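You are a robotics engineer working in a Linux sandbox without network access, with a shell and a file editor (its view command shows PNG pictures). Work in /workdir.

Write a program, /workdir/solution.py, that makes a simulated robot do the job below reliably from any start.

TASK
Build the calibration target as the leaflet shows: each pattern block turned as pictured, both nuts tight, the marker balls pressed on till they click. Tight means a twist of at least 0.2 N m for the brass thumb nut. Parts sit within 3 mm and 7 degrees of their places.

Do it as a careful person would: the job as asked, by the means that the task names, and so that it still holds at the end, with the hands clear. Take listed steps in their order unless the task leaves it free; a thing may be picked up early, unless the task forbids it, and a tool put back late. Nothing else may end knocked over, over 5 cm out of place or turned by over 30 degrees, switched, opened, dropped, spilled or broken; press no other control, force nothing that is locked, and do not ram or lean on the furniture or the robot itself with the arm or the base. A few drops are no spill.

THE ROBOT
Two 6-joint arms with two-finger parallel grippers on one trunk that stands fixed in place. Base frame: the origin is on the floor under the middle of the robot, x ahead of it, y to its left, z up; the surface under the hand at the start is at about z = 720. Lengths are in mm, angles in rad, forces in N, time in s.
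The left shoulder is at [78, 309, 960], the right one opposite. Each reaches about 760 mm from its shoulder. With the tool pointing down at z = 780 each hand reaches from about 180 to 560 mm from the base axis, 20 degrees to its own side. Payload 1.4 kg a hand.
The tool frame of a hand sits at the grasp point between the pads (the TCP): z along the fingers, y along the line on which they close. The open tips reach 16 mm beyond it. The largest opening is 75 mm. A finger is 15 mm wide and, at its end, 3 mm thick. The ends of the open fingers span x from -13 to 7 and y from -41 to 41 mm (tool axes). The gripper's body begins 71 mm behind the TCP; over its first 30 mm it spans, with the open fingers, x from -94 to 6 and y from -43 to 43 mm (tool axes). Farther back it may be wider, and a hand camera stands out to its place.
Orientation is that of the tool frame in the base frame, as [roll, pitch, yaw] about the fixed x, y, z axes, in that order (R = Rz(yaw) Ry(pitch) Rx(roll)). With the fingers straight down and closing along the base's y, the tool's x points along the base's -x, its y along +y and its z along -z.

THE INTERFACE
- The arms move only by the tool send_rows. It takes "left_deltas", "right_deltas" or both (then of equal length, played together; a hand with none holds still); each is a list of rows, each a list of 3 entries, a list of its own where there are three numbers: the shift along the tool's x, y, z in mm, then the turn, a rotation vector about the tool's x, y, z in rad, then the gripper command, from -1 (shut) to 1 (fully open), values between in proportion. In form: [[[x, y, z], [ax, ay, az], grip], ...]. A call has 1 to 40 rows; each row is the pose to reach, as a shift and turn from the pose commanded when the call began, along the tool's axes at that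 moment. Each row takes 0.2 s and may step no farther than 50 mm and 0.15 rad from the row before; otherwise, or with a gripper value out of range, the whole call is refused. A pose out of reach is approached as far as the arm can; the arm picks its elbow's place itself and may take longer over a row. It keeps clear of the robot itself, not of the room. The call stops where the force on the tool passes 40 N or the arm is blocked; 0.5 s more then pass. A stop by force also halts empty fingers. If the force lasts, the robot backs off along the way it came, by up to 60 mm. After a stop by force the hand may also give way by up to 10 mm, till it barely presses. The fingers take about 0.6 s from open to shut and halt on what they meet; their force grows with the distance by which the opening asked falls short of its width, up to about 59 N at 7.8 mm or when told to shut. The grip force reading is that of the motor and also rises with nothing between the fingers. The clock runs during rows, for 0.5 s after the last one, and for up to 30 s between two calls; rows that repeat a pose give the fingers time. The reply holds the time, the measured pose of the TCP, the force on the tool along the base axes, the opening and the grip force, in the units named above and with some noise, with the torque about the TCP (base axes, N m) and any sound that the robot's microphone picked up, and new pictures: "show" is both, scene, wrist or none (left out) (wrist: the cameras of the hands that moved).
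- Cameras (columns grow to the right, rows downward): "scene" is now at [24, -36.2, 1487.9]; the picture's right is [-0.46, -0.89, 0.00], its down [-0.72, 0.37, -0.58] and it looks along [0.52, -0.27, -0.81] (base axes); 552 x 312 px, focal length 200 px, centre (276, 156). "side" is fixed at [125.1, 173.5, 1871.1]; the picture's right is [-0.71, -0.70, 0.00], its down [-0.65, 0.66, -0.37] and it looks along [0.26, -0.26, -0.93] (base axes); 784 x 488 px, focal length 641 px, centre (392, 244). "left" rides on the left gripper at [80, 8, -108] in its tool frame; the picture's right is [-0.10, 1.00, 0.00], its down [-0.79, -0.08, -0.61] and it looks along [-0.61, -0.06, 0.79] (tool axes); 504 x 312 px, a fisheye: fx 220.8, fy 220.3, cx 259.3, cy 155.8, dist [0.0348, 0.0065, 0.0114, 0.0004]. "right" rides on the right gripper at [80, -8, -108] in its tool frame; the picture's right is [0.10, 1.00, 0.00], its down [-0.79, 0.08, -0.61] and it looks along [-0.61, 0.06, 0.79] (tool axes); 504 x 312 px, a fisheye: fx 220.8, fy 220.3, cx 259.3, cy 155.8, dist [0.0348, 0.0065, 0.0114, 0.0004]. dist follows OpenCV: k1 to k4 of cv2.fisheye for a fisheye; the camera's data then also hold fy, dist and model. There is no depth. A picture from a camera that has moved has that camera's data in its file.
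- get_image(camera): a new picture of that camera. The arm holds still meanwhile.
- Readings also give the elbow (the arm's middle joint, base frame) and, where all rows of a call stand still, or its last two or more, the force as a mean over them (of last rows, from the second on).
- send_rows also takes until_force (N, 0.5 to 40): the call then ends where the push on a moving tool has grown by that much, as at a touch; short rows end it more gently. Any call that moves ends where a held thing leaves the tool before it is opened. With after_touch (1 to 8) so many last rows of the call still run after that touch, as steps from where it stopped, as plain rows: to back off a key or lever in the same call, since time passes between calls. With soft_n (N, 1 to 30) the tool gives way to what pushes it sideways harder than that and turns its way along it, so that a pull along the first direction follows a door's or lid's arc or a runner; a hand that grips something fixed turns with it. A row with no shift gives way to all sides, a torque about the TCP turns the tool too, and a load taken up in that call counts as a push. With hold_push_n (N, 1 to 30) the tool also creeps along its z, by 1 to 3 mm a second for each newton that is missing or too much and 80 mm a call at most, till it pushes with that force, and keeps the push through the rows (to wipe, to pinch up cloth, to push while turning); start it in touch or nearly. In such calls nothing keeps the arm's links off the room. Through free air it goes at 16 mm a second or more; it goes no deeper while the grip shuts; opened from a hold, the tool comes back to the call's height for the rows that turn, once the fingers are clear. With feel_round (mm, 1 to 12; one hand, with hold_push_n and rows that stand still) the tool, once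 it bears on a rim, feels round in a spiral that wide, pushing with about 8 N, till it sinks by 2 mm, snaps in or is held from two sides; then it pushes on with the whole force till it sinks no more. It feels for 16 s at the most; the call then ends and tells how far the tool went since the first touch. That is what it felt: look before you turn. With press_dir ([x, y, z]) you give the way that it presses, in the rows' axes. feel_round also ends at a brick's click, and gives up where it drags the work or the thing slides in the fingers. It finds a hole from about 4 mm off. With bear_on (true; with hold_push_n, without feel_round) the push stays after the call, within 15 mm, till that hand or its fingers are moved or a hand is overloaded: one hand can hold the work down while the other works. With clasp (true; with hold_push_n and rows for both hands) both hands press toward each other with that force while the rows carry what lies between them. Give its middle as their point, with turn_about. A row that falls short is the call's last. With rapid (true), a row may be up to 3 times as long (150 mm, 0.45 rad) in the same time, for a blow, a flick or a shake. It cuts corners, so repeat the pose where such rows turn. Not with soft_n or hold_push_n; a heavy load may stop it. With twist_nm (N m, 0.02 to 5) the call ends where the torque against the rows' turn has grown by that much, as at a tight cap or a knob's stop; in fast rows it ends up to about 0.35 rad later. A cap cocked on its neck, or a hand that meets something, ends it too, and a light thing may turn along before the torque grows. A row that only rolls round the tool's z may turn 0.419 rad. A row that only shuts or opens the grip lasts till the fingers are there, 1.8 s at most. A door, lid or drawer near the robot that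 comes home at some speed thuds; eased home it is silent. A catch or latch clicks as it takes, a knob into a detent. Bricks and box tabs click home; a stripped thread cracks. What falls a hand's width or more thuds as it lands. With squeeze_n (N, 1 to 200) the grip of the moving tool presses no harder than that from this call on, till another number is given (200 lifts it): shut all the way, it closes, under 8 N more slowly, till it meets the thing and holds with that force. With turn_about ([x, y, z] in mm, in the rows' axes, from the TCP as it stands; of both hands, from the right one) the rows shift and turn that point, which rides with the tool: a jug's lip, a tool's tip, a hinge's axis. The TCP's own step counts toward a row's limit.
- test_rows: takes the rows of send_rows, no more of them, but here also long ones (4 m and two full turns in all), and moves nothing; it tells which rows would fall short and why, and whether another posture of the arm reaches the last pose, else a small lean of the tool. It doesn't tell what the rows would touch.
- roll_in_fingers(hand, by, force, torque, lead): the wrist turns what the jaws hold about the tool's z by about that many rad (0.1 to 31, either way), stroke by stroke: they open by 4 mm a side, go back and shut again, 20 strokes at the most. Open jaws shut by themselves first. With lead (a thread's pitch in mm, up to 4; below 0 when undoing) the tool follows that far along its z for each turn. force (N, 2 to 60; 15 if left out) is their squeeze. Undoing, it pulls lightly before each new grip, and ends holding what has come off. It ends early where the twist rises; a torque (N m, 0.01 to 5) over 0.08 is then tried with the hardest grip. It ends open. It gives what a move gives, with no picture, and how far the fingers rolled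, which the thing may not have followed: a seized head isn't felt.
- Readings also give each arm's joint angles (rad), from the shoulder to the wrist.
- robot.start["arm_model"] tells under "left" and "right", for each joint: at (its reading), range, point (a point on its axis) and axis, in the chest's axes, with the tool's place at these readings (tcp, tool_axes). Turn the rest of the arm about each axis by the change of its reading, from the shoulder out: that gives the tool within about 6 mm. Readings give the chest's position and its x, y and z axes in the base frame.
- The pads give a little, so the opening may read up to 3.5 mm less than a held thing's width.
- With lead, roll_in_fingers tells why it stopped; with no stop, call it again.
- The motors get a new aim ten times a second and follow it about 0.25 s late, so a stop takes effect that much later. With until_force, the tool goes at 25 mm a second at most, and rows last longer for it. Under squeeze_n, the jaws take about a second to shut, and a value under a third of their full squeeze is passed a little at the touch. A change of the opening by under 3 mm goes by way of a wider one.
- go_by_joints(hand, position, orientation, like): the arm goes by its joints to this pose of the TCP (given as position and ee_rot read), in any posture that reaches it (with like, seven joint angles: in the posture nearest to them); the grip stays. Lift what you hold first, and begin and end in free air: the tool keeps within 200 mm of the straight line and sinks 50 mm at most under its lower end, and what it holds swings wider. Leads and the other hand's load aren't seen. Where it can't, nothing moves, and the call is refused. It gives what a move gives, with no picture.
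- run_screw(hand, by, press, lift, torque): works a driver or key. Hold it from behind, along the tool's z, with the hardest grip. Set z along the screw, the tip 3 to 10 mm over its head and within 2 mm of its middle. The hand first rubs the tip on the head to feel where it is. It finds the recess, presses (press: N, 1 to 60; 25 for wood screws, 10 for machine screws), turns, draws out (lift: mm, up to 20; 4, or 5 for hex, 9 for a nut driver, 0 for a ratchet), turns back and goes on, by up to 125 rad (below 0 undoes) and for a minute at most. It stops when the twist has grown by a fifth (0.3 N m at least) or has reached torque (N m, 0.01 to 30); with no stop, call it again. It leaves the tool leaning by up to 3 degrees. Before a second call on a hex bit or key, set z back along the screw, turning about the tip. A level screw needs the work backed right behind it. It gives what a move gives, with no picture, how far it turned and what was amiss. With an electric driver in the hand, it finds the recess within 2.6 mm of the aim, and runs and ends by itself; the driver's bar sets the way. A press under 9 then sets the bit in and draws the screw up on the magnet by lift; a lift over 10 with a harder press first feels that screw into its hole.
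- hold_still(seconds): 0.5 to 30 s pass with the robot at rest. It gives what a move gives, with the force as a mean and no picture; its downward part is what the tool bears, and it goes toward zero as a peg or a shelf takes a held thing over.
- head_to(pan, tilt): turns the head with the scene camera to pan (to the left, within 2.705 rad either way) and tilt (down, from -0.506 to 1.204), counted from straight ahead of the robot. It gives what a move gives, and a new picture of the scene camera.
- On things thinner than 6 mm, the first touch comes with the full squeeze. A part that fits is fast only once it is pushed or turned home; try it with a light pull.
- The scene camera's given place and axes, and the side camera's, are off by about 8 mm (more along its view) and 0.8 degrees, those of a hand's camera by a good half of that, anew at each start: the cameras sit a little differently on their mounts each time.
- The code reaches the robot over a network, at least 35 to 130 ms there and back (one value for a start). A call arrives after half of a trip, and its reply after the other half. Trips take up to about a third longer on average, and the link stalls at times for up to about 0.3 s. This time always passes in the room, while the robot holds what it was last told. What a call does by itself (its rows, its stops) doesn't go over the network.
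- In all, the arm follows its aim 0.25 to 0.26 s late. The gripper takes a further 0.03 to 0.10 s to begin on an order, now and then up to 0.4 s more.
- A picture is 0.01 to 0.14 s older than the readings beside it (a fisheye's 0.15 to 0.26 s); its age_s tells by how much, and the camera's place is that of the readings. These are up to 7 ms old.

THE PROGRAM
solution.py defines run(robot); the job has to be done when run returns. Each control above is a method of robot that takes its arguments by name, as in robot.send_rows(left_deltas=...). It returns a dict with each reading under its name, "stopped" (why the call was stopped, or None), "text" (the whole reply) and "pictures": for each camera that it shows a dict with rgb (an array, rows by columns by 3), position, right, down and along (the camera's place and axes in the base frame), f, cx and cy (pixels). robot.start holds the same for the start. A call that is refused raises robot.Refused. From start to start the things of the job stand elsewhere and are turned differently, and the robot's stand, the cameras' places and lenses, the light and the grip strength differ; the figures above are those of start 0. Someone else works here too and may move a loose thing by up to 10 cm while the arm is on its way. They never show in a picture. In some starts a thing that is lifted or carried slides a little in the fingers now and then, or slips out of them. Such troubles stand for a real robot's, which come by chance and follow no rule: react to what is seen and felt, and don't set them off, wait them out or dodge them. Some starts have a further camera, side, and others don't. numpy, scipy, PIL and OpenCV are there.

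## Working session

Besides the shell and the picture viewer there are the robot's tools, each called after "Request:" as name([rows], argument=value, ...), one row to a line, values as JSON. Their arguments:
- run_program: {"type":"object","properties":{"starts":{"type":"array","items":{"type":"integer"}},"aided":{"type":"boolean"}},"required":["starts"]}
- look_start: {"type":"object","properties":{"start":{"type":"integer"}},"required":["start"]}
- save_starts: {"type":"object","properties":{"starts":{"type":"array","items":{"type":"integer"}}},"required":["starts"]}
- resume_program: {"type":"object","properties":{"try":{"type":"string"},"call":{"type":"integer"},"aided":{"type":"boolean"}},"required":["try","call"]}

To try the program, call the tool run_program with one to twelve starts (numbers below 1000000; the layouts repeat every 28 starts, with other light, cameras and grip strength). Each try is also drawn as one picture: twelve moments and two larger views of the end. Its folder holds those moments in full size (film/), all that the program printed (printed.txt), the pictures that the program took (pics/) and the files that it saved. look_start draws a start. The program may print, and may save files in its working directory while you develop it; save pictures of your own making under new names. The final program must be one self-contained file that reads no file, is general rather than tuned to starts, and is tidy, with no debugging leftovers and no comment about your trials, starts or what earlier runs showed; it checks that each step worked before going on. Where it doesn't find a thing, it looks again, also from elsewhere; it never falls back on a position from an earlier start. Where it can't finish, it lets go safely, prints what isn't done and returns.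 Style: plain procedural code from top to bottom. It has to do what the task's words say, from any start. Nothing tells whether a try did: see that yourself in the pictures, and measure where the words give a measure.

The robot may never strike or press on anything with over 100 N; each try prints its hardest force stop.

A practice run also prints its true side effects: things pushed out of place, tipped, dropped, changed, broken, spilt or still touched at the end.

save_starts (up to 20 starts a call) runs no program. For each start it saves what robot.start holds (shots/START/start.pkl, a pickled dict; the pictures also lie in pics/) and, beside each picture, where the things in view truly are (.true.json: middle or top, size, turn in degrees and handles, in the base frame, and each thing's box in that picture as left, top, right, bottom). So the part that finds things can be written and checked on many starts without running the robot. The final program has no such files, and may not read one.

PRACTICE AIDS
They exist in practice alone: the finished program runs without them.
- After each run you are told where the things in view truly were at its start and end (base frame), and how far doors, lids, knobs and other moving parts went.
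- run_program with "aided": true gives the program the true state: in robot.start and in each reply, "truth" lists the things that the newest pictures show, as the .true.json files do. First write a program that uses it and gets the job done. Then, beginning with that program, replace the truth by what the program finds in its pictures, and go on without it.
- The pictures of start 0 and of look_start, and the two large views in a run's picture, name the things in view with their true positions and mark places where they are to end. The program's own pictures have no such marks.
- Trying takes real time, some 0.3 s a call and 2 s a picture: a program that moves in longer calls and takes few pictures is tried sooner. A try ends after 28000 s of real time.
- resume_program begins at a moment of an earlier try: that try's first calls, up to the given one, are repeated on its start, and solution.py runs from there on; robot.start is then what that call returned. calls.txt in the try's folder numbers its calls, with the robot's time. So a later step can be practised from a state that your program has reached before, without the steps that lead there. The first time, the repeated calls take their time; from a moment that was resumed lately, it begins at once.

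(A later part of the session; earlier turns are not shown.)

```bash
cd /workdir; cat src/d_vis.py src/e_arm.py
```

```text
# ---------------------------------------------------------------- fitting shapes to pictures

def project(view, P):
    """Pixels of points that are given in the camera's frame."""
    x, y, z = P[..., 0], P[..., 1], P[..., 2]
    if view.dist is None:
        s = 1 / np.maximum(z, 1e-3)
    else:
        r = np.maximum(np.hypot(x, y), 1e-9)
        a = np.minimum(np.arctan2(r, z), 1.5)
        k, b = view.dist, a * a
        s = a * (1 + b * (k[0] + b * (k[1] + b * (k[2] + b * k[3])))) / r
    return view.centre + view.focal * np.stack([x * s, y * s], -1)


def rays(view, uv):
    """Unit rays through pixels, in the camera's frame."""
    flat = (np.asarray(uv, float) - view.centre) / view.focal
    r = np.maximum(norm(flat), 1e-9)
    if view.dist is None:
        a = np.arctan(r)
    else:
        g = np.linspace(0, 1.5, 600)
        a = np.interp(r, g * np.polyval(np.r_[view.dist[::-1], 1], g * g), g)
    return np.concatenate([flat * (np.sin(a) / r)[..., None], np.cos(a)[..., None]], -1)


def sample(image, uv):
    flat = uv.reshape(-1, 2).astype(np.float32)
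    n = len(flat)
    flat = np.concatenate([flat, np.zeros((-n % 512 + 512, 2), np.float32)]).reshape(-1, 512, 2)
    out = cv2.remap(image, flat, None, cv2.INTER_LINEAR, borderMode=cv2.BORDER_REPLICATE)
    return out.reshape((-1,) + image.shape[2:])[:n].reshape(uv.shape[:-1] + image.shape[2:])


def make_view(picture):
    """A picture with its colours balanced on the grey table, and the mask of its usable pixels."""
    axes = Rotation.from_matrix(np.array([picture["right"], picture["down"], picture["along"]]).T)
    view = Record(pose=pose(axes.as_matrix(), picture["position"]), dist=picture.get("dist"), fingers=[], unhidden=None,
                  centre=np.array([picture["cx"], picture["cy"]]) - 0.5,
                  focal=np.array([picture["f"], picture.get("fy", picture["f"])]))
    rgb = np.asarray(picture["rgb"], np.float32)
    rows, columns = np.indices(rgb.shape[:2])
    free = (rows > 2) & (rows < rgb.shape[0] - 3) & (columns > 2) & (columns < rgb.shape[1] - 3)
    if view.dist is not None:
        across, down = (columns - view.centre[0]) / view.focal[0], (rows - view.centre[1]) / view.focal[1]
        free &= (np.hypot(across, down) < 1.18) & ((down < 0.21) | (np.abs(across) > 0.78))
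    view.free = free.astype(np.float32)
    spots = np.array(list(product(range(280, 660, 10), range(-450, 460, 10), [TABLE])))
    uv = project(view, apply(inv(view.pose), spots))
    greys = sample(rgb, uv[sample(view.free, uv) > 0.99])
    greys = greys if len(greys) > 50 else rgb[free]
    greys = greys[greys.sum(1) > 0.55 * np.percentile(greys.sum(1), 75)]
    view.image = cv2.GaussianBlur(rgb * (PALETTE[0] / np.median(greys, 0)).astype(np.float32), (0, 0), 0.6)
    return view


def fingers_in(view):
    return [(view.pose @ T, shapes) for T, shapes in view.fingers]


def visible_edges(view, T, shapes, others):
    """The edge points of a body that show in a view: places, image normals and the colours on both sides."""
    local = inv(view.pose) @ T
    eye = inv(local)[:3, 3]
    P, tangent = (np.concatenate(a) for a in zip(*[shape_edges(part, eye, view.focal[0]) for part in shapes]))
    uv = project(view, apply(local, P))
    keep = sample(view.free, uv) > 0.99
    P, tangent, uv = P[keep], tangent[keep], uv[keep]
    along = project(view, apply(local, P + 0.05 * tangent)) - uv
    normal = along[:, ::-1] * [1, -1] / np.maximum(norm(along), 1e-9)[:, None]
    probes = rays(view, (uv + np.array([-1.6, -0.15, 0.15, 1.6])[:, None, None] * normal).reshape(-1, 2))
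    depth, colour, owner = (a.reshape(4, -1) for a in cast(view.pose, [(T, shapes)] + others + fingers_in(view), probes))
    keep = (colour[0] == colour[1]) & (colour[2] == colour[3]) & (colour[1] != colour[2]) \
        & (colour[1:3].max(0, initial=0) > 1) & (depth[1:3].min(0, initial=np.inf) > norm(P - eye) - 3)
    return Record(P=P[keep], normal=normal[keep], behind=colour[1, keep], ahead=colour[2, keep],
                  outward=1.0 * (owner[1, keep] == 0) - (owner[2, keep] == 0))


def find_edges(view, uv, edges, reach):
    """Offset along each normal to the best matching colour step, and how far that step can be trusted."""
    t = np.arange(-reach - 1.0, reach + 1.01, 0.5)
    profile = sample(view.image, uv[:, None] + t[:, None] * edges.normal[:, None])
    change = PALETTE[edges.ahead] - PALETTE[edges.behind]
    axis = change - 0.75 * change.mean(1, keepdims=True)
    level = np.einsum("ntc,nc->nt", profile, axis / np.sum(axis * change, 1, keepdims=True))
    slope = level[:, 4:] - level[:, :-4] + level[:, 3:-1] - level[:, 1:-3]
    t = t[2:-2]
    peak = (slope[:, 1:-1] >= slope[:, :-2]) & (slope[:, 1:-1] > slope[:, 2:])
    score = np.where(peak, slope[:, 1:-1], 0) * (1 - 0.5 * (t[1:-1] / reach) ** 2)
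    k, n = score.argmax(1) + 1, np.arange(len(uv))
    a, b, c = slope[n, k - 1], slope[n, k], slope[n, k + 1]
    offset = t[k] + 0.25 * np.clip((a - c) / np.minimum(a - 2 * b + c, -1e-9), -1, 1)
    return offset, np.where(score.max(1) > 0, np.clip((b - 0.08) / 0.3, 0, 1), 0)


def measure_edges(view, T, shapes, others, reach):
    """For each edge point: its motion in the picture per twist of the body, its offset there and the trust in that."""
    edges = visible_edges(view, T, shapes, others)
    if not len(edges.P):
        return np.zeros((0, 7)), np.zeros(0), np.zeros(0)
    local = inv(view.pose) @ T
    Q = apply(local, edges.P)
    uv = project(view, Q)
    g = np.stack([np.sum((project(view, Q + 0.01 * local[:3, k]) - uv) * edges.normal, 1) for k in range(3)], 1) / 0.01
    return (np.c_[g, np.cross(edges.P, g), edges.outward],) + find_edges(view, uv, edges, reach)


def fit_body(views, prior, shapes, others, spread, reaches=(8, 5, 3, 2, 2), start=None):
    """Fits a body's pose to the edges in the views; spread is the prior pose's covariance, in the body's frame."""
    T, stiff = prior if start is None else start, block_diag(np.linalg.inv(spread), 1 / 0.4 ** 2)
    for reach in reaches:
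        J, offset, trust = (np.concatenate(a) for a in zip(*[measure_edges(v, T, shapes, others, reach) for v in views]))
        if len(J) < 6:
            return Record(pose=T, info=np.zeros((6, 6)), share=0.0, count=0, swell=0)
        back, step = np.r_[untwist(inv(T) @ prior), 0], np.zeros(7)
        for scale in (reach, reach / 2, reach / 3, reach / 4):
            weight = trust / (1 + ((offset - J @ step) / scale) ** 2) ** 2 / (0.3 * reach) ** 2
            info = J.T @ (J * weight[:, None])
            step = np.linalg.solve(info + stiff, J.T @ (weight * offset) + stiff @ back)
        T = T @ twist(step[:6])
    good = (trust > 0.2) & (np.abs(offset - J @ step) < 0.8)
    return Record(pose=T, info=info[:6, :6], share=good.mean(), count=int(good.sum()), swell=step[6])


def likely_starts(view, T, shapes, others, span, count):
    """Poses, up to span pixels from T in the picture, at which the body's edges match best."""
    edges = visible_edges(view, T, shapes, others)
    if len(edges.P) < 6:
        return [T]
    some = slice(None, None, len(edges.P) // 300 + 1)
    change = (PALETTE[edges.ahead] - PALETTE[edges.behind])[some]
    axis = change - 0.75 * change.mean(1, keepdims=True)
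    axis /= np.sum(axis * change, 1, keepdims=True)
    soft = cv2.GaussianBlur(view.image, (0, 0), 1.3)
    Q, normal = apply(inv(view.pose) @ T, edges.P[some]), edges.normal[some]
    across = np.cross(Y, Q.mean(0))
    down = np.cross(Q.mean(0), across)
    steps = np.arange(-(span // 3), span // 3 + 1) * 3 / view.focal[0]
    turns = Rotation.from_rotvec([a * across / norm(across) + b * down / norm(down)
                                  for a, b in product(steps, steps)]).as_matrix()
    uv = project(view, Q @ turns.transpose(0, 2, 1))
    rise = np.sum((sample(soft, uv + 2 * normal) - sample(soft, uv - 2 * normal)) * axis, -1)
    score = np.clip(rise, -0.5, 0.5).mean(1).reshape(len(steps), -1).astype(np.float32)
    peaks = np.flatnonzero(score >= cv2.dilate(score, np.ones((3, 3))))
    best = peaks[np.argsort(-score.ravel()[peaks])[:count]]
    return [view.pose @ pose(turns[k]) @ inv(view.pose) @ T for k in best]


# ---------------------------------------------------------------- where the hands truly are

CAMERA_MOUNT = {"left": [80.2, 7.73, -107.3, -0.4965, -0.547, 1.6014],
                "right": [79.47, -8.01, -106.97, -0.5337, -0.4834, 1.4151]}
ARM_ERRORS = [0.015, 0.02, 0.03, 0.05, 0.05, 0.05, 0.02, 0.02, 0.03, 2, 2, 2, 0.01, 0.01, 0.01]
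SLOT = {"left": slice(0, 15), "right": slice(15, 30), "plate": slice(30, 33), "rack": slice(33, 36)}
ARM_BOARD = box("black", 0, 0, 850, 895, 360, 850)
JOINT_PLAY = np.array([0.004, 0.001, 0.001, 0.002, 0.003, 0.003])
JOINT_LAG = np.array([0.003, 0.012, 0.0, 0.0, 0.0, 0.0])
JOINT_STIFFNESS = np.array([80e3, 80e3, 80e3, 10e3, 10e3, 10e3])


def true_pose(hand, q, errors):
    """The tool's pose at joint readings q, given the joints' offsets, their sag and the tool's own offset."""
    e = errors[SLOT[hand]]
    wrist = np.sin(q[1] + q[2] + q[3])
    elbow = np.sin(q[1] + q[2] - FOREARM_BEND) + 0.3 * wrist
    sag = np.r_[0, e[6:9] * [(elbow + 1.6 * np.sin(q[1])) / 2, elbow, wrist], 0, 0]
    return forward(hand, q + e[:6] + sag) @ twist(e[9:])


def joints_for(arm, T):
    """The joint readings at which the tool truly is at T."""
    goal = backward(arm.name, T)
    q = goal.copy()
    if room_to_move(goal) > 0:
        for _ in range(2):
            q += goal - backward(arm.name, true_pose(arm.name, q, job.errors))
    return q


def place_of(thing):
    return thing.local if thing.on is None else place_of(thing.on) @ thing.local


def put(thing, T, on=None):
    """Notes that a thing is at T and moves with what it is on."""
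    thing.on, thing.local = on, T if on is None else inv(place_of(on)) @ T


def take_readings(reply):
    job.reply = reply
    for arm in job.arms.values():
        R = Rotation.from_euler("xyz", reply[arm.name + "_ee_rot"]).as_matrix()
        arm.joints = backward(arm.name, pose(R, reply[arm.name + "_position"]))
        arm.local = true_pose(arm.name, arm.joints, job.errors)
        arm.gap = reply[arm.name + "_finger_gap"]


def set_up(robot):
    job.robot, job.things, job.keep_off = robot, [], [(np.eye(4), [ARM_BOARD])]
    job.seats, job.astray = [], []
    job.errors, job.doubt = np.zeros(36), np.diag(np.r_[ARM_ERRORS, ARM_ERRORS, np.zeros(6)] ** 2)
    job.arms = {hand: Record(name=hand, on=None, mount=twist(CAMERA_MOUNT[hand]), opening=75.0,
                             load=None, parked=False, lead=np.zeros(6)) for hand in SIDE}
    take_readings(robot.start)
    for arm in job.arms.values():
        arm.command = forward(arm.name, arm.joints)


# ---------------------------------------------------------------- moving

def between(A, B, share):
    turn = untwist(inv(A) @ B)
    return A @ twist(turn * share)


def relax(arm):
    """Makes the measured pose the commanded one, as a stop does by itself."""
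    reply = job.reply
    arm.command = forward(arm.name, arm.joints)
    if not reply["stopped"]:
        try:
            take_readings(job.robot.go_by_joints(hand=arm.name, position=list(reply[arm.name + "_position"]),
                                                 orientation=list(reply[arm.name + "_ee_rot"]),
                                                 like=list(reply[arm.name + "_joint angles"])))
        except job.robot.Refused as why:
            print(why)
        dbg('RELAX', show(inv(arm.command) @ forward(arm.name, arm.joints)))


def send(arm, postures, **options):
    """Plays joint postures as rows of a fifth of a second; too long a step is split up."""
    poses, last = [], arm.command
    for q in postures:
        T = forward(arm.name, q)
        step = untwist(inv(last) @ T)
        n = int(max(norm(step[:3]) / 48, norm(step[3:]) / 0.14)) + 1
        poses += [between(last, T, (k + 1) / n) for k in range(n)]
        last = T
    for first in range(0, len(poses), 40):
        steps = [untwist(inv(arm.command) @ T) for T in poses[first:first + 40]]
        rows = [[v[:3].tolist(), v[3:].tolist(), arm.opening / 37.5 - 1] for v in steps]
        take_readings(job.robot.send_rows(**{arm.name + "_deltas": rows}, **options))
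        arm.command = poses[first:first + 40][-1]
        if job.reply["stopped"] or "out of reach" in job.reply["text"]:
            relax(arm)
            return False
    return True


def follow(arm, postures, rest=3, **options):
    """Runs through postures, leading each joint by the angle that its friction holds it back."""
    rows, anchor = [], arm.joints.copy()
    for q in postures:
        moved = np.abs(q - anchor) > 0.0007
        arm.lead = np.where(moved, np.sign(q - anchor), arm.lead)
        anchor = np.where(moved, q, anchor)
        rows.append(q + arm.lead * JOINT_LAG)
    return send(arm, rows + rows[-1:] * rest, **options)


def line(arm, A, B, step):
    way = untwist(inv(A) @ B)
    n = int(max(norm(way[:3]), 300 * norm(way[3:])) / step) + 1
    return [joints_for(arm, between(A, B, (k + 1) / n)) for k in range(n)]


def glide(arm, T, step=10.0, rest=3, **options):
    return follow(arm, line(arm, arm.local, T, step), rest, **options)


def nudge(arm, T):
    """A small move that keeps the command's present lead over the joints."""
    start, change = backward(arm.name, arm.command), joints_for(arm, T) - arm.joints
    n = int(norm((T - arm.local)[:3, 3]) / 2) + 1
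    return send(arm, [start + change * min(k / n, 1) for k in range(1, n + 4)])


def set_fingers(arm, opening, **options):
    arm.opening = float(np.clip(opening, 0, 75))
    return send(arm, [backward(arm.name, arm.command)], **options)
```

```bash
cd /workdir; cat src/f_see.py src/g_find.py src/i_survey.py
```

```text
# ---------------------------------------------------------------- looking

def look(arm):
    view = make_view(job.robot.get_image(camera=arm.name)["pictures"][arm.name])
    view.arm, view.joints, view.gap = arm, arm.joints, arm.gap
    return locate(view)


def locate(view):
    """Gives a hand's view its pose, as the arm's errors are now estimated."""
    view.pose = true_pose(view.arm.name, view.joints, job.errors) @ view.arm.mount
    view.fingers = finger_bodies(inv(view.arm.mount), view.gap)
    return view


def bodies_but(*left_out):
    return [(place_of(t), t.shapes) for t in job.things
            if t.local is not None and not any(t is other for other in left_out)]


def calibrate_mount(arm, views):
    """Finds the camera's place on the hand from the outlines of the open fingers."""
    shapes = [part for side in FINGERS for part in moved_shapes(FINGERS[side], Y * side * arm.gap / 2)]
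    nominal = twist(CAMERA_MOUNT[arm.name])
    views = [Record(**{**vars(view), "pose": nominal, "fingers": []}) for view in views]
    fit = fit_body(views, np.eye(4), shapes, [], np.diag([4, 4, 4, 0.005, 0.005, 0.005]) ** 2, (18, 12, 8, 5, 3, 2, 2))
    arm.mount = inv(fit.pose) @ nominal
    return fit


def sighting(view, thing, errors, play=0.0):
    """The plate's or rack's pose in a camera's frame, as the estimated errors have it."""
    camera = true_pose(view.arm.name, view.joints + play, errors) @ view.arm.mount
    return inv(camera) @ on_table(*errors[SLOT[thing.kind]])


def sighting_doubt(view, thing, seen):
    """A sighting's miss, its Jacobian by the estimated errors, and its covariance from the joints' play."""
    H = slopes(lambda e: untwist(inv(seen) @ sighting(view, thing, e)), job.errors)
    G = slopes(lambda play: untwist(inv(seen) @ sighting(view, thing, job.errors, play)), np.zeros(6)) * JOINT_PLAY
    return untwist(inv(seen) @ sighting(view, thing, job.errors)), H, G @ G.T + np.diag([0.3] * 3 + [0.001] * 3) ** 2


def loosen(thing, distance, turn):
    """Allows for the plate or rack having moved."""
    slot = SLOT[thing.kind]
    job.doubt[slot, slot] += np.diag([distance, distance, turn]) ** 2


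def learn_from(view, thing, fit):
    """Kalman update of the arm's errors and the landmark's place."""
    seen = inv(view.pose) @ fit.pose
    miss, H, noise = sighting_doubt(view, thing, seen)
    total = H @ job.doubt @ H.T + noise + 2 * np.linalg.inv(fit.info + 1e-6 * np.eye(6))
    gain = job.doubt @ H.T @ np.linalg.inv(total)
    job.errors = job.errors - gain @ miss
    job.doubt = job.doubt - gain @ total @ gain.T
    take_readings(job.reply)
    fit.pose = locate(view).pose @ seen


def best_fit(view, prior, shapes, others, spread):
    """Fits a body from as many first guesses as the prior's spread calls for."""
    span = np.sqrt(np.trace(spread[:3, :3])) / norm((prior - view.pose)[:3, 3]) * view.focal[0]
    starts = likely_starts(view, prior, shapes, others, int(min(span, 60)), 4) if span > 9 else []
    return max((fit_body([view], prior, shapes, others, spread, start=T) for T in [prior] + starts),
               key=lambda fit: fit.count * fit.share)


def see_landmark(view, thing, learn=True):
    """Fits the plate, or the rack with what stands in it, near where it is expected."""
    seen = sighting(view, thing, job.errors)
    _, H, noise = sighting_doubt(view, thing, seen)
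    riders = [t for t in job.things if t.on is thing and thing.kind == "rack"]
    shapes = thing.shapes + [part for t in riders for part in moved_shapes(t.shapes, t.local[:3, 3])]
    fit = best_fit(view, locate(view).pose @ seen, shapes, bodies_but(thing, *riders), 4 * (H @ job.doubt @ H.T + noise))
    dbg('   ', thing.kind, '%.2f/%d' % (fit.share, fit.count), show(fit.pose))
    if fit.share < 0.7 or fit.count < 80:
        return False
    if learn:
        learn_from(view, thing, fit)
    put(thing, fit.pose)
    return True


def note_landmark(thing, T, distance, turn):
    job.errors[SLOT[thing.kind]] = [*T[:2, 3], yaw_of(T)]
    loosen(thing, distance, turn)
    put(thing, on_table(*job.errors[SLOT[thing.kind]]))


def new_thing(kind, colour):
    shapes = {"plate": plate_shapes, "rack": rack_shapes}[kind]() if kind in SLOT else part_shapes(kind, colour)
    job.things.append(Record(kind=kind, colour=colour, shapes=shapes, footprint=cloud(shapes[:1], 12), on=None, local=None))
    return job.things[-1]


STANDING = np.diag([6, 6, 1.5, 0.006, 0.006, 0.12]) ** 2
SEATED = np.diag([1, 1, 0.3, 0.002, 0.002, 0.02]) ** 2
GRIPPED = np.diag([2, 2, 0.3, 0.01, 0.01, 0.05]) ** 2
RESTING = np.diag([0.4, 0.4, 3, 0.03, 0.03, 0.02]) ** 2
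HELD = np.diag([1, 1, 1, 0.015, 0.02, 0.015]) ** 2
SLID = np.diag([8, 1.5, 8, 0.03, 0.2, 0.03]) ** 2


def see_part(view, thing, prior, spread):
    fit = best_fit(view, prior, thing.shapes, bodies_but(thing), spread)
    dbg('   ', thing.kind, '%.2f/%d' % (fit.share, fit.count), show(inv(prior) @ fit.pose))
    fit.good = fit.share > 0.5 and fit.count > 12
    return fit
# ---------------------------------------------------------------- searching the table

CELL = 2.0
WHOLE_TABLE = (150, 880, -660, 660)


def hue_and_strength(rgb):
    a, b = rgb[..., 0] - (rgb[..., 1] + rgb[..., 2]) / 2, (rgb[..., 1] - rgb[..., 2]) * 0.866
    return np.arctan2(b, a), np.hypot(a, b) / (rgb.max(-1) + 15)


def likeness(view, colour):
    """How much each pixel looks like a colour, from 0 to 1."""
    hue, strength = hue_and_strength(view.image)
    own_hue, own_strength = hue_and_strength(np.array(COLOURS[colour], float))
    if own_strength > 0.2:
        like = np.clip(2.5 * strength / own_strength - 0.5, 0, 1) * np.exp(-(wrap(hue - own_hue) / 0.3) ** 4)
    else:
        light = view.image.max(-1)
        around = cv2.medianBlur(np.clip(light[::4, ::4], 0, 255).astype(np.uint8), 17)
        ratio = light / np.clip(cv2.resize(around, light.shape[::-1]), 85, 255)
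        like = np.clip((0.8 - ratio) / 0.3 if colour == "black" else (ratio - 1.04) / 0.15, 0, 1)
        like *= np.clip((0.45 - strength) / 0.2, 0, 1)
    return like.astype(np.float32)


def unhidden(view):
    """The mask of a view's usable pixels that the fingers don't hide."""
    if view.unhidden is not None:
        return view.unhidden
    rows, columns = view.free.shape
    grid = np.stack(np.meshgrid(np.arange(0, columns, 4), np.arange(0, rows, 4)), -1) + 1.5
    hidden = cast(view.pose, fingers_in(view), rays(view, grid.reshape(-1, 2)))[1].reshape(grid.shape[:2]) > 1
    view.unhidden = view.free * (1 - cv2.resize(cv2.dilate(hidden.astype(np.float32), np.ones((3, 3))), (columns, rows)))
    return view.unhidden


def table_map(views, colours, height, area):
    """The colours that the views show at a height over the table, as seen from straight above."""
    cells = np.stack(np.meshgrid(np.arange(*area[:2], CELL), np.arange(*area[2:], CELL), indexing="ij"), -1)
    points = np.dstack([cells, np.full(cells.shape[:2], TABLE + height)])
    total, weights = np.zeros((len(colours),) + cells.shape[:2]), 0.02
    for view in views:
        Q = apply(inv(view.pose), points)
        uv = project(view, Q)
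        weight = sample(unhidden(view), uv) * (300 / norm(Q)) ** 3
        total += [weight * sample(likeness(view, colour), uv) for colour in colours]
        weights = weights + weight
    return cells, (total / weights).astype(np.float32)


def stamp(shapes, lying):
    """A body seen from above: its colours, a kernel for each, and the height of what shows."""
    n = int(max(norm(apply(lying, part.centre)[:2]) + part.radius for part in shapes) / CELL) + 5
    span = np.arange(-n, n + 1) * CELL
    ways = np.array(list(product(span, span, [-1e4])))
    depth, colour, _ = cast(shift(Z * 1e4), [(lying, shapes)], ways / norm(ways)[:, None])
    height = 1e4 - np.median(depth[colour > 1])
    colour = colour.reshape(len(span), -1)
    near = cv2.dilate((colour > 1).astype(np.uint8), cv2.getStructuringElement(cv2.MORPH_ELLIPSE, (11, 11)))
    shown = [k for k in np.unique(colour) if k > 1]
    kernels = [(colour == k) - near * (colour == k).sum() / near.sum() for k in shown]
    return [NAMES[k] for k in shown], [(k / np.sum(k * k)).astype(np.float32) for k in kernels], height


def candidates(views, shapes, yaws, area=WHOLE_TABLE, lying=np.eye(4), blur=1.0):
    """Scores and poses on the table at which the views look like a body, the best first."""
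    colours, kernels, height = stamp(shapes, lying)
    cells, maps = table_map(views, colours, height, area)
    maps = [cv2.GaussianBlur(m, (0, 0), blur) for m in maps]
    best, best_yaw = np.zeros_like(maps[0]), np.zeros_like(maps[0])
    for yaw in yaws:
        turn = cv2.getRotationMatrix2D((len(kernels[0]) // 2,) * 2, np.degrees(yaw), 1)
        scores = [cv2.filter2D(m, -1, cv2.warpAffine(k, turn, k.shape), borderType=cv2.BORDER_CONSTANT)
                  for m, k in zip(maps, kernels)]
        score = np.maximum(scores, 0).prod(0) ** (1 / len(scores))
        best_yaw[score > best] = yaw
        best = np.maximum(best, score)
    peaks = np.argwhere((best >= cv2.dilate(best, np.ones((11, 11)))) & (best > 0.04))
    found = [(best[i, j], on_table(*cells[i, j], best_yaw[i, j]) @ lying) for i, j in peaks]
    return sorted(found, key=lambda entry: -entry[0])




def nearest_views(views, T, count):
    """The nearest of the views that show a place."""
    showing = [view for view in views if sample(unhidden(view), project(view, apply(inv(view.pose), [T[:3, 3]])))[0] > 0.9]
    return sorted(showing, key=lambda view: norm((view.pose - T)[:3, 3]))[:count]


def search(views, thing, area=WHOLE_TABLE):
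    """Looks for a part that stands on the table and notes where it is."""
    kind, taken, found = KINDS[thing.kind], relief(bodies_but(thing), 1), []
    yaws = np.arange(0, 2 * np.pi / kind.alike - 0.01, 6 / thing.shapes[0].radius)
    free = [(score, T) for score, T in candidates(views, thing.shapes, yaws, area) if headroom(taken, T, [Z]) > 0]
    for score, T in free[:3]:
        fits = [see_part(view, thing, T, STANDING) for view in nearest_views(views, shift(Z * 12) @ T, 2)]
        if fits and np.mean([fit.share for fit in fits]) > 0.55:
            found.append((score * np.mean([fit.share for fit in fits]), max(fits, key=lambda fit: fit.share).pose))
    if found:
        put(thing, settled(max(found, key=lambda entry: entry[0])[1]))
    dbg('search', thing.kind, thing.colour, [round(float(a), 2) for a, _ in found], found and show(thing.local))
    return bool(found)


# ---------------------------------------------------------------- finding the kit

TOUR = [(220, 940, -0.1, 0, 0), (420, 910, -0.1, 0, 0.15), (430, 900, 0.2, 0.9, 0.15), (540, 900, 0.4, 0.8, 0.5),
        (520, 900, 0.5, 0, 0.5), (510, 900, 0.6, -0.9, 0.4), (400, 900, 0.5, 0, 0.1), (280, 910, 0.7, 0, 0)]
SECOND_TOUR = [(240, 920, 0.5, 0.7, -0.1), (400, 920, 0.7, 0, 0.15), (500, 920, 0.2, -0.2, 0.4),
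               (480, 920, -0.15, 0.3, 0.3), (330, 920, -0.2, 0, 0)]


def tour(stations):
    """Views from both hands at a row of lookouts."""
    views = []
    for arm, station in product(job.arms.values(), stations):
        travel(arm, lookout(arm, *station))
        views.append(look(arm))
    return views


def head_view(pan, tilt):
    for arm in job.arms.values():
        park(arm)
    return make_view(job.robot.head_to(pan=pan, tilt=tilt)["pictures"]["scene"])


def find_landmark(thing, overviews, views):
    """Picks out the plate or rack in the overviews and confirms it in the hands' views, which calibrates the arms."""
    before = job.errors.copy(), job.doubt.copy(), thing.local
    for _, T in candidates(overviews, thing.shapes, np.radians(range(-90, 90, 5)))[:3]:
        note_landmark(thing, T, *((12, 0.03) if thing is job.plate else (20, 0.06)))
        order = sorted(views, key=lambda view: -len(visible_edges(locate(view), T, thing.shapes, []).P))[:12]
        missed = [view for view in order if not see_landmark(view, thing)]
        missed = [view for view in missed if not see_landmark(view, thing)]
        if len(order) - len(missed) >= (8 if thing is job.plate else 3):
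            note_landmark(thing, on_table(*job.errors[SLOT[thing.kind]]), 0, 0)
            return True
        job.errors, job.doubt, thing.local = before[0].copy(), before[1].copy(), before[2]
    return False


def regain(thing, overview=None, views=None):
    """Finds the plate or rack wherever it lies."""
    overview, views = overview or head_view(0.0, 1.05), views or tour(TOUR)
    if not (find_landmark(thing, [overview], views) or find_landmark(thing, [head_view(0.3, 0.85)], views)
            or find_landmark(thing, views, views)):
        raise Setback(f"the {thing.kind} isn't to be found")


def read_rack(views):
    """Notes the balls in the rack and which post stands in which holder."""
    slots = [place_of(job.rack) @ shift([0, k * RACK_PITCH, RACK_TOP]) for k in range(-2, 3)]
    posts = [new_thing("post", colour) for colour, _, _ in SOCKETS]
    match = np.zeros((len(slots), len(posts)))
    for (i, slot), (j, post) in product(enumerate(slots), enumerate(posts)):
        T = slot @ shift(X * RACK_ROW)
        match[i, j] = sum(see_part(view, post, T, SEATED).share for view in nearest_views(views, T @ shift(Z * 40), 4))
    dbg('rack', (match * 10).round().tolist())
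    for i, j in zip(*linear_sum_assignment(-match)):
        put(posts[j], slots[i] @ shift(X * RACK_ROW), job.rack)
        put(new_thing("ball", "pearl"), slots[i] @ shift(-X * RACK_ROW), job.rack)


def find_kit():
    """Finds the plate, the rack and the loose parts."""
    overview, views = head_view(0.0, 1.05), tour(TOUR)
    for arm in job.arms.values():
        calibrate_mount(arm, [view for view in views if view.arm is arm][1:7:2])
    job.plate, job.rack = new_thing("plate", "plate"), new_thing("rack", "wood")
    for thing in (job.plate, job.rack):
        regain(thing, overview, views)
    job.keep_off.append((place_of(job.plate), LEAFLET))
    views = [locate(view) for view in views]
    read_rack(views)
    seats = [seat for seat in leaflet_steps() if seat.kind not in ("post", "ball")]
    seats.sort(key=lambda seat: (["bar", "block", "level", "nut"].index(seat.kind), seat.colour == "white"))
    missing = [thing for thing in [new_thing(seat.kind, seat.colour) for seat in seats] if not search(views, thing)]
    if missing:
        views = tour(SECOND_TOUR)
        for thing in missing:
            search(views, thing)
    covered = np.concatenate([apply(T, corners_of(shapes)) for T, shapes in bodies_but()])
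    job.kit_span = covered[:, 1].min(), covered[:, 1].max()


def find_again(thing):
    """Looks over the whole table for a part that has gone."""
    if not any(search(tour(stations), thing) for stations in (SECOND_TOUR, TOUR)):
        raise Setback(f"the {thing.colour} {thing.kind} isn't to be found")
```

```bash
cd /workdir; cat src/h_plan.py
```

```text
# ---------------------------------------------------------------- keeping clear

GRID_CORNER, GRID_SIZE = np.array([100, -750]), np.array([850, 1500])


def relief(bodies, margin):
    """Heights of the bodies on a 1 mm grid, each body widened by the margin."""
    heights = np.full(GRID_SIZE, TABLE, np.float32)
    hulls = [apply(T, part.centre + part.corners) for T, shapes in bodies + job.keep_off for part in shapes]
    for corners in sorted(hulls, key=lambda corners: corners[:, 2].max()):
        outline = cv2.convexHull((corners[:, :2] - GRID_CORNER).round().astype(np.int32)[:, ::-1].copy())
        cv2.fillConvexPoly(heights, outline, corners[:, 2].max())
        cv2.polylines(heights, [outline], True, corners[:, 2].max(), 2 * margin)
    return heights


def headroom(heights, T, points):
    """How far the points of a body at T are above a relief at the least."""
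    P = apply(T, points)
    cells = np.clip((P[:, :2] - GRID_CORNER).round().astype(int), 0, GRID_SIZE - 1)
    return (P[:, 2] - heights[cells[:, 0], cells[:, 1]]).min()


def cloud(shapes, step):
    """The shapes' corners, and points about a step apart on the lines between them."""
    points = [part.centre + np.linspace(a, b, int(norm(b - a) / step) + 2)
              for part in shapes for a, b in combinations(part.corners, 2)]
    points = np.concatenate(points)
    return np.r_[corners_of(shapes), points[np.unique((points / step).round(), axis=0, return_index=True)[1]]]


FINGER_CLOUD, HAND_CLOUD = cloud(FINGERS[1], 9), cloud(HAND, 22)


def finger_cloud(opening):
    finger = FINGER_CLOUD + Y * opening / 2
    return np.r_[finger, finger * [1, -1, 1]]


def eased(n):
    return (1 - np.cos(np.pi * np.arange(1, n + 1) / n)) / 2


def reachable_joints(arm, T):
    return np.clip(joints_for(arm, T), JOINT_LOW + 0.04, JOINT_HIGH - 0.04)


def climb(arm, T, start, end):
    """Postures for a straight move between two heights above T."""
    n = int(abs(end - start) / 9) + 2 if abs(end - start) > 1 else 0
    return [reachable_joints(arm, shift(Z * (start + (end - start) * s)) @ T) for s in eased(n)]


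def route(arm, goal):
    """Postures that lead up, across and down to the goal, as low as the things in between allow."""
    start, heights = arm.local, relief(bodies_but(arm.load), 18)
    points = np.r_[finger_cloud(max(arm.gap, arm.opening)), HAND_CLOUD]
    if arm.load:
        points = np.r_[points, apply(arm.load.local, cloud(arm.load.shapes, 12))]
    for level in np.arange(min(start[2, 3], goal[2, 3], 1000), 1001, 8):
        up, down = max(level - start[2, 3], 0), max(level - goal[2, 3], 0)
        A, B = shift(Z * up) @ start, shift(Z * down) @ goal
        a, b = reachable_joints(arm, A), reachable_joints(arm, B)
        n = int(max(norm((B - A)[:3, 3]) / 24, np.abs(b - a).max() / 0.08)) + 3
        across = [a + (b - a) * s for s in eased(n)]
        if all(headroom(heights, true_pose(arm.name, q, job.errors), points) > 16 for q in [a] + across):
            break
    return climb(arm, start, 0, up) + across + climb(arm, goal, down, 0)


def travel(arm, goal):
    for other in job.arms.values():
        if other is not arm:
            park(other)
    arm.parked = False
    if not follow(arm, route(arm, goal), rest=4):
        raise Setback(f"the {arm.name} arm was stopped: {job.reply['stopped']}")


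def lookout(arm, reach, height, inward, turn, tilt):
    """A tool pose given from the arm's shoulder; angles count toward the other arm."""
    s = -SIDE[arm.name]
    return tool_pose(shoulder(arm.name) + rz(s * inward) @ [reach, 0, height - 960], s * (inward + turn), tilt)


def park(arm):
    if not arm.parked:
        arm.parked = follow(arm, route(arm, lookout(arm, 255, 950, -0.1, 0.3, 0.1)))


# ---------------------------------------------------------------- choosing grips

TILTS = (0.0, 0.15, 0.3, 0.45, 0.6, 0.72, 0.82, 0.9)
PAD = 10.0


def grip_heights(thing):
    if thing.kind == "post":
        return sorted({max(SHAFT[thing.colour] - 45, 43), SHAFT[thing.colour] - 12})
    return [{"bar": 11.5, "nut": 13.0, "block": 19.5, "level": 17.0, "ball": 18.0}[thing.kind]]


def strain(arm, T):
    """A cost that grows toward the ends of the arm's range."""
    room = room_to_move(joints_for(arm, T))
    return 0.004 / room ** 2 if room > 0.055 else np.inf


def surroundings(*left_out):
    return {margin: relief(bodies_but(*left_out), margin) for margin in (2, 7, 15)}


def crowding(around, T, fingers):
    """A cost for the hand being near other things."""
    if headroom(around[2], T, fingers) < 0.5 or headroom(around[7], T, HAND_CLOUD) < 4:
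        return np.inf
    return 0.15 * (headroom(around[7], T, fingers) < 0.5) + 0.15 * (headroom(around[15], T, HAND_CLOUD) < 14)


def grips(thing, T, around, play):
    """The ways to hold a thing that is at T, with the jaws opened by play: (cost, tool pose) for each kind of hold."""
    kind, ways = KINDS[thing.kind], {}
    fingers = finger_cloud(kind.width + play)
    for arm, height, tilt, side in product(job.arms.values(), grip_heights(thing), TILTS, range(kind.sides)):
        tool = T @ tool_pose(Z * height, np.pi / 2 + 2 * np.pi * side / kind.sides, tilt) @ shift(-Z * PAD)
        askew = wrap(np.arctan2(-tool[0, 1], tool[1, 1]) - bearing(arm.name, T[:3, 3]))
        cost = (tilt - 0.2) ** 2 + 0.04 * askew ** 2 + 0.002 * height
        hold = arm.name, height, tilt, side % (kind.sides // kind.alike)
        if abs(askew) < 2.2 and cost < ways.get(hold, [np.inf])[0]:
            cost += strain(arm, tool)
            cost += crowding(around, tool, fingers) if cost < np.inf else 0
            if cost < ways.get(hold, [np.inf])[0]:
                ways[hold] = cost, tool
    return ways


def best_move(here, there):
    """The cheapest hold that works at both ends."""
    moves = [Record(cost=here[hold][0] + 1.5 * there[hold][0], arm=job.arms[hold[0]], pick=here[hold][1], drop=there[hold][1])
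             for hold in here if hold in there]
    return min(moves, key=lambda move: move.cost, default=Record(cost=np.inf))


def free_spots(thing, reserved):
    """Poses with room round them on the part of the table that the kit covers, the handiest first."""
    heights, points, now = relief(bodies_but(thing) + reserved, 26), thing.footprint, place_of(thing)[:3, 3]
    spots = np.array(list(product(range(270, 560, 25), np.arange(*job.kit_span, 25), [TABLE])))
    reach = np.min([norm((spots - shoulder(hand))[:, :2]) for hand in SIDE], 0)
    yaws = np.arange(0, 2 * np.pi / KINDS[thing.kind].alike - 0.01, np.pi / 6)
    for x, y, _ in spots[np.argsort(norm(spots - now) + 2 * np.abs(reach - 360))]:
        poses = [on_table(x, y, yaw) for yaw in yaws]
        yield from (T for T in poses if headroom(heights, T, points) > -0.5 and on_known_table(apply(T, points)))


def on_known_table(P):
    return P[:, 0].min() > 230 and job.kit_span[0] < P[:, 1].min() and P[:, 1].max() < job.kit_span[1]


def plan_set_down(thing, here, there, around, reserved=()):
    """A move to a free spot from which the thing's seat is reached well."""
    best = Record(cost=np.inf)
    for n, T in enumerate(free_spots(thing, list(reserved))):
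        ways = grips(thing, T, around, 16)
        move = best_move(here, ways)
        move.cost += min(best_move(ways, there).cost, 5) + 0.001 * norm((T - place_of(thing))[:3, 3])
        if move.cost < best.cost:
            best, move.goal = move, Record(on=None, local=T)
        if n * KINDS[thing.kind].sides > (300 if best.cost < 5 else 2400):
            break
    return best


def plan_move(thing, seat):
    """The move that takes a thing to its seat, or else to a spot where it can be gripped anew."""
    around = surroundings(thing)
    here, there = grips(thing, place_of(thing), around, 16), grips(thing, place_of(seat), around, 8)
    move = best_move(here, there)
    move.goal = seat
    gain = move.cost - 1.5 * min((cost for cost, _ in there.values()), default=0)
    if gain > 1.0 and thing.on is not job.rack:
        detour = plan_set_down(thing, here, there, around)
        if detour.cost < move.cost + 1.0:
            move = detour
    if move.cost == np.inf:
        raise Setback(f"no way to grip the {thing.kind}")
    return move


# ---------------------------------------------------------------- choosing where to work

def swept(A, B):
    """The ground that the plate covers on its way from A to B, as a body."""
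    corners = corners_of(job.plate.shapes[:1])
    return np.eye(4), [solid("plate", np.r_[apply(A, corners), apply(B, corners)])]


def loose_parts():
    return [t for t in job.things if t.kind in KINDS and t.on is None and t.local is not None]


def gap_to(body, thing):
    """Roughly, the distance over the table between a convex body and a thing."""
    part = body[1][0]
    walls = part.planes[np.abs(part.planes[:, 2]) < 0.1]
    P = apply(inv(body[0]) @ place_of(thing), thing.footprint) - part.centre
    return (P @ walls[:, :3].T + walls[:, 3]).max(1).min()


def reach_of(hand, T):
    return norm((T[:3, 3] - shoulder(hand))[:2])


def share_out(seats, plate_pose):
    """Gives each seat a part so that one arm reaches both as easily as can be; returns the cost."""
    parts = [t for t in job.things if t.kind in KINDS]
    costs = np.full((len(seats), len(parts)), 1e6)
    for (i, seat), (j, part) in product(enumerate(seats), enumerate(parts)):
        if (seat.kind, seat.colour) == (part.kind, part.colour):
            ends = [plate_pose @ seat.local] + ([place_of(part)] if part.local is not None else [])
            costs[i, j] = min(sum(np.exp((reach_of(hand, T) - 620) / 45) for T in ends) for hand in SIDE)
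    rows, columns = linear_sum_assignment(costs)
    for i, j in zip(rows, columns):
        seats[i].part = parts[j]
    return costs[rows, columns].sum()


def work_place(seats):
    """Where the plate should lie so that the arms reach all seats and can turn the nuts from straight above."""
    now, options = settled(place_of(job.plate)), []
    for x, y in product(range(425, 500, 15), range(-180, 181, 15)):
        T = on_table(x, y, yaw_of(now))
        cost = sum(np.exp((min(reach_of(hand, T @ shift([*stud, 0])) for hand in SIDE) - 435) / 15) for stud in STUDS)
        if cost < 20:
            way = swept(now, T)
            cost += share_out(seats, T) + 0.7 * sum(gap_to(way, part) < 22 for part in loose_parts())
            cost += 0.5 * max(min(gap_to(swept(now, now), job.rack), 20) - gap_to(way, job.rack), 0)
            cost += 0.04 * max(50 - gap_to(swept(T, T), job.rack), 0) + 0.004 * norm((T - now)[:3, 3])
            options.append((cost, T))
    T = min(options, key=lambda option: option[0])[1]
    share_out(seats, T)
    return T


def widest_stroke(seat):
    """The arm that can turn a nut farthest in one go, and the headings from which and to which it turns."""
    around, fingers, best = surroundings(seat.part), finger_cloud(42), (None, 0, 0)
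    for arm in job.arms.values():
        first = None
        for heading in bearing(arm.name, place_of(seat)[:3, 3]) + np.arange(1.8, -1.81, -0.1):
            T = nut_grip(seat, heading, 5)
            free = room_to_move(joints_for(arm, T)) > 0.08 and crowding(around, T, fingers) == 0
            first = (heading if first is None else first) if free else None
            if free and first - heading > best[1] - best[2]:
                best = arm, first, heading
    return best


def nut_grip(seat, heading, height):
    """The upright tool with its fingertips so high above the nut's seat."""
    return tool_pose(place_of(seat)[:3, 3] + Z * height, heading, 0) @ shift([1.5, 0, -17])
```

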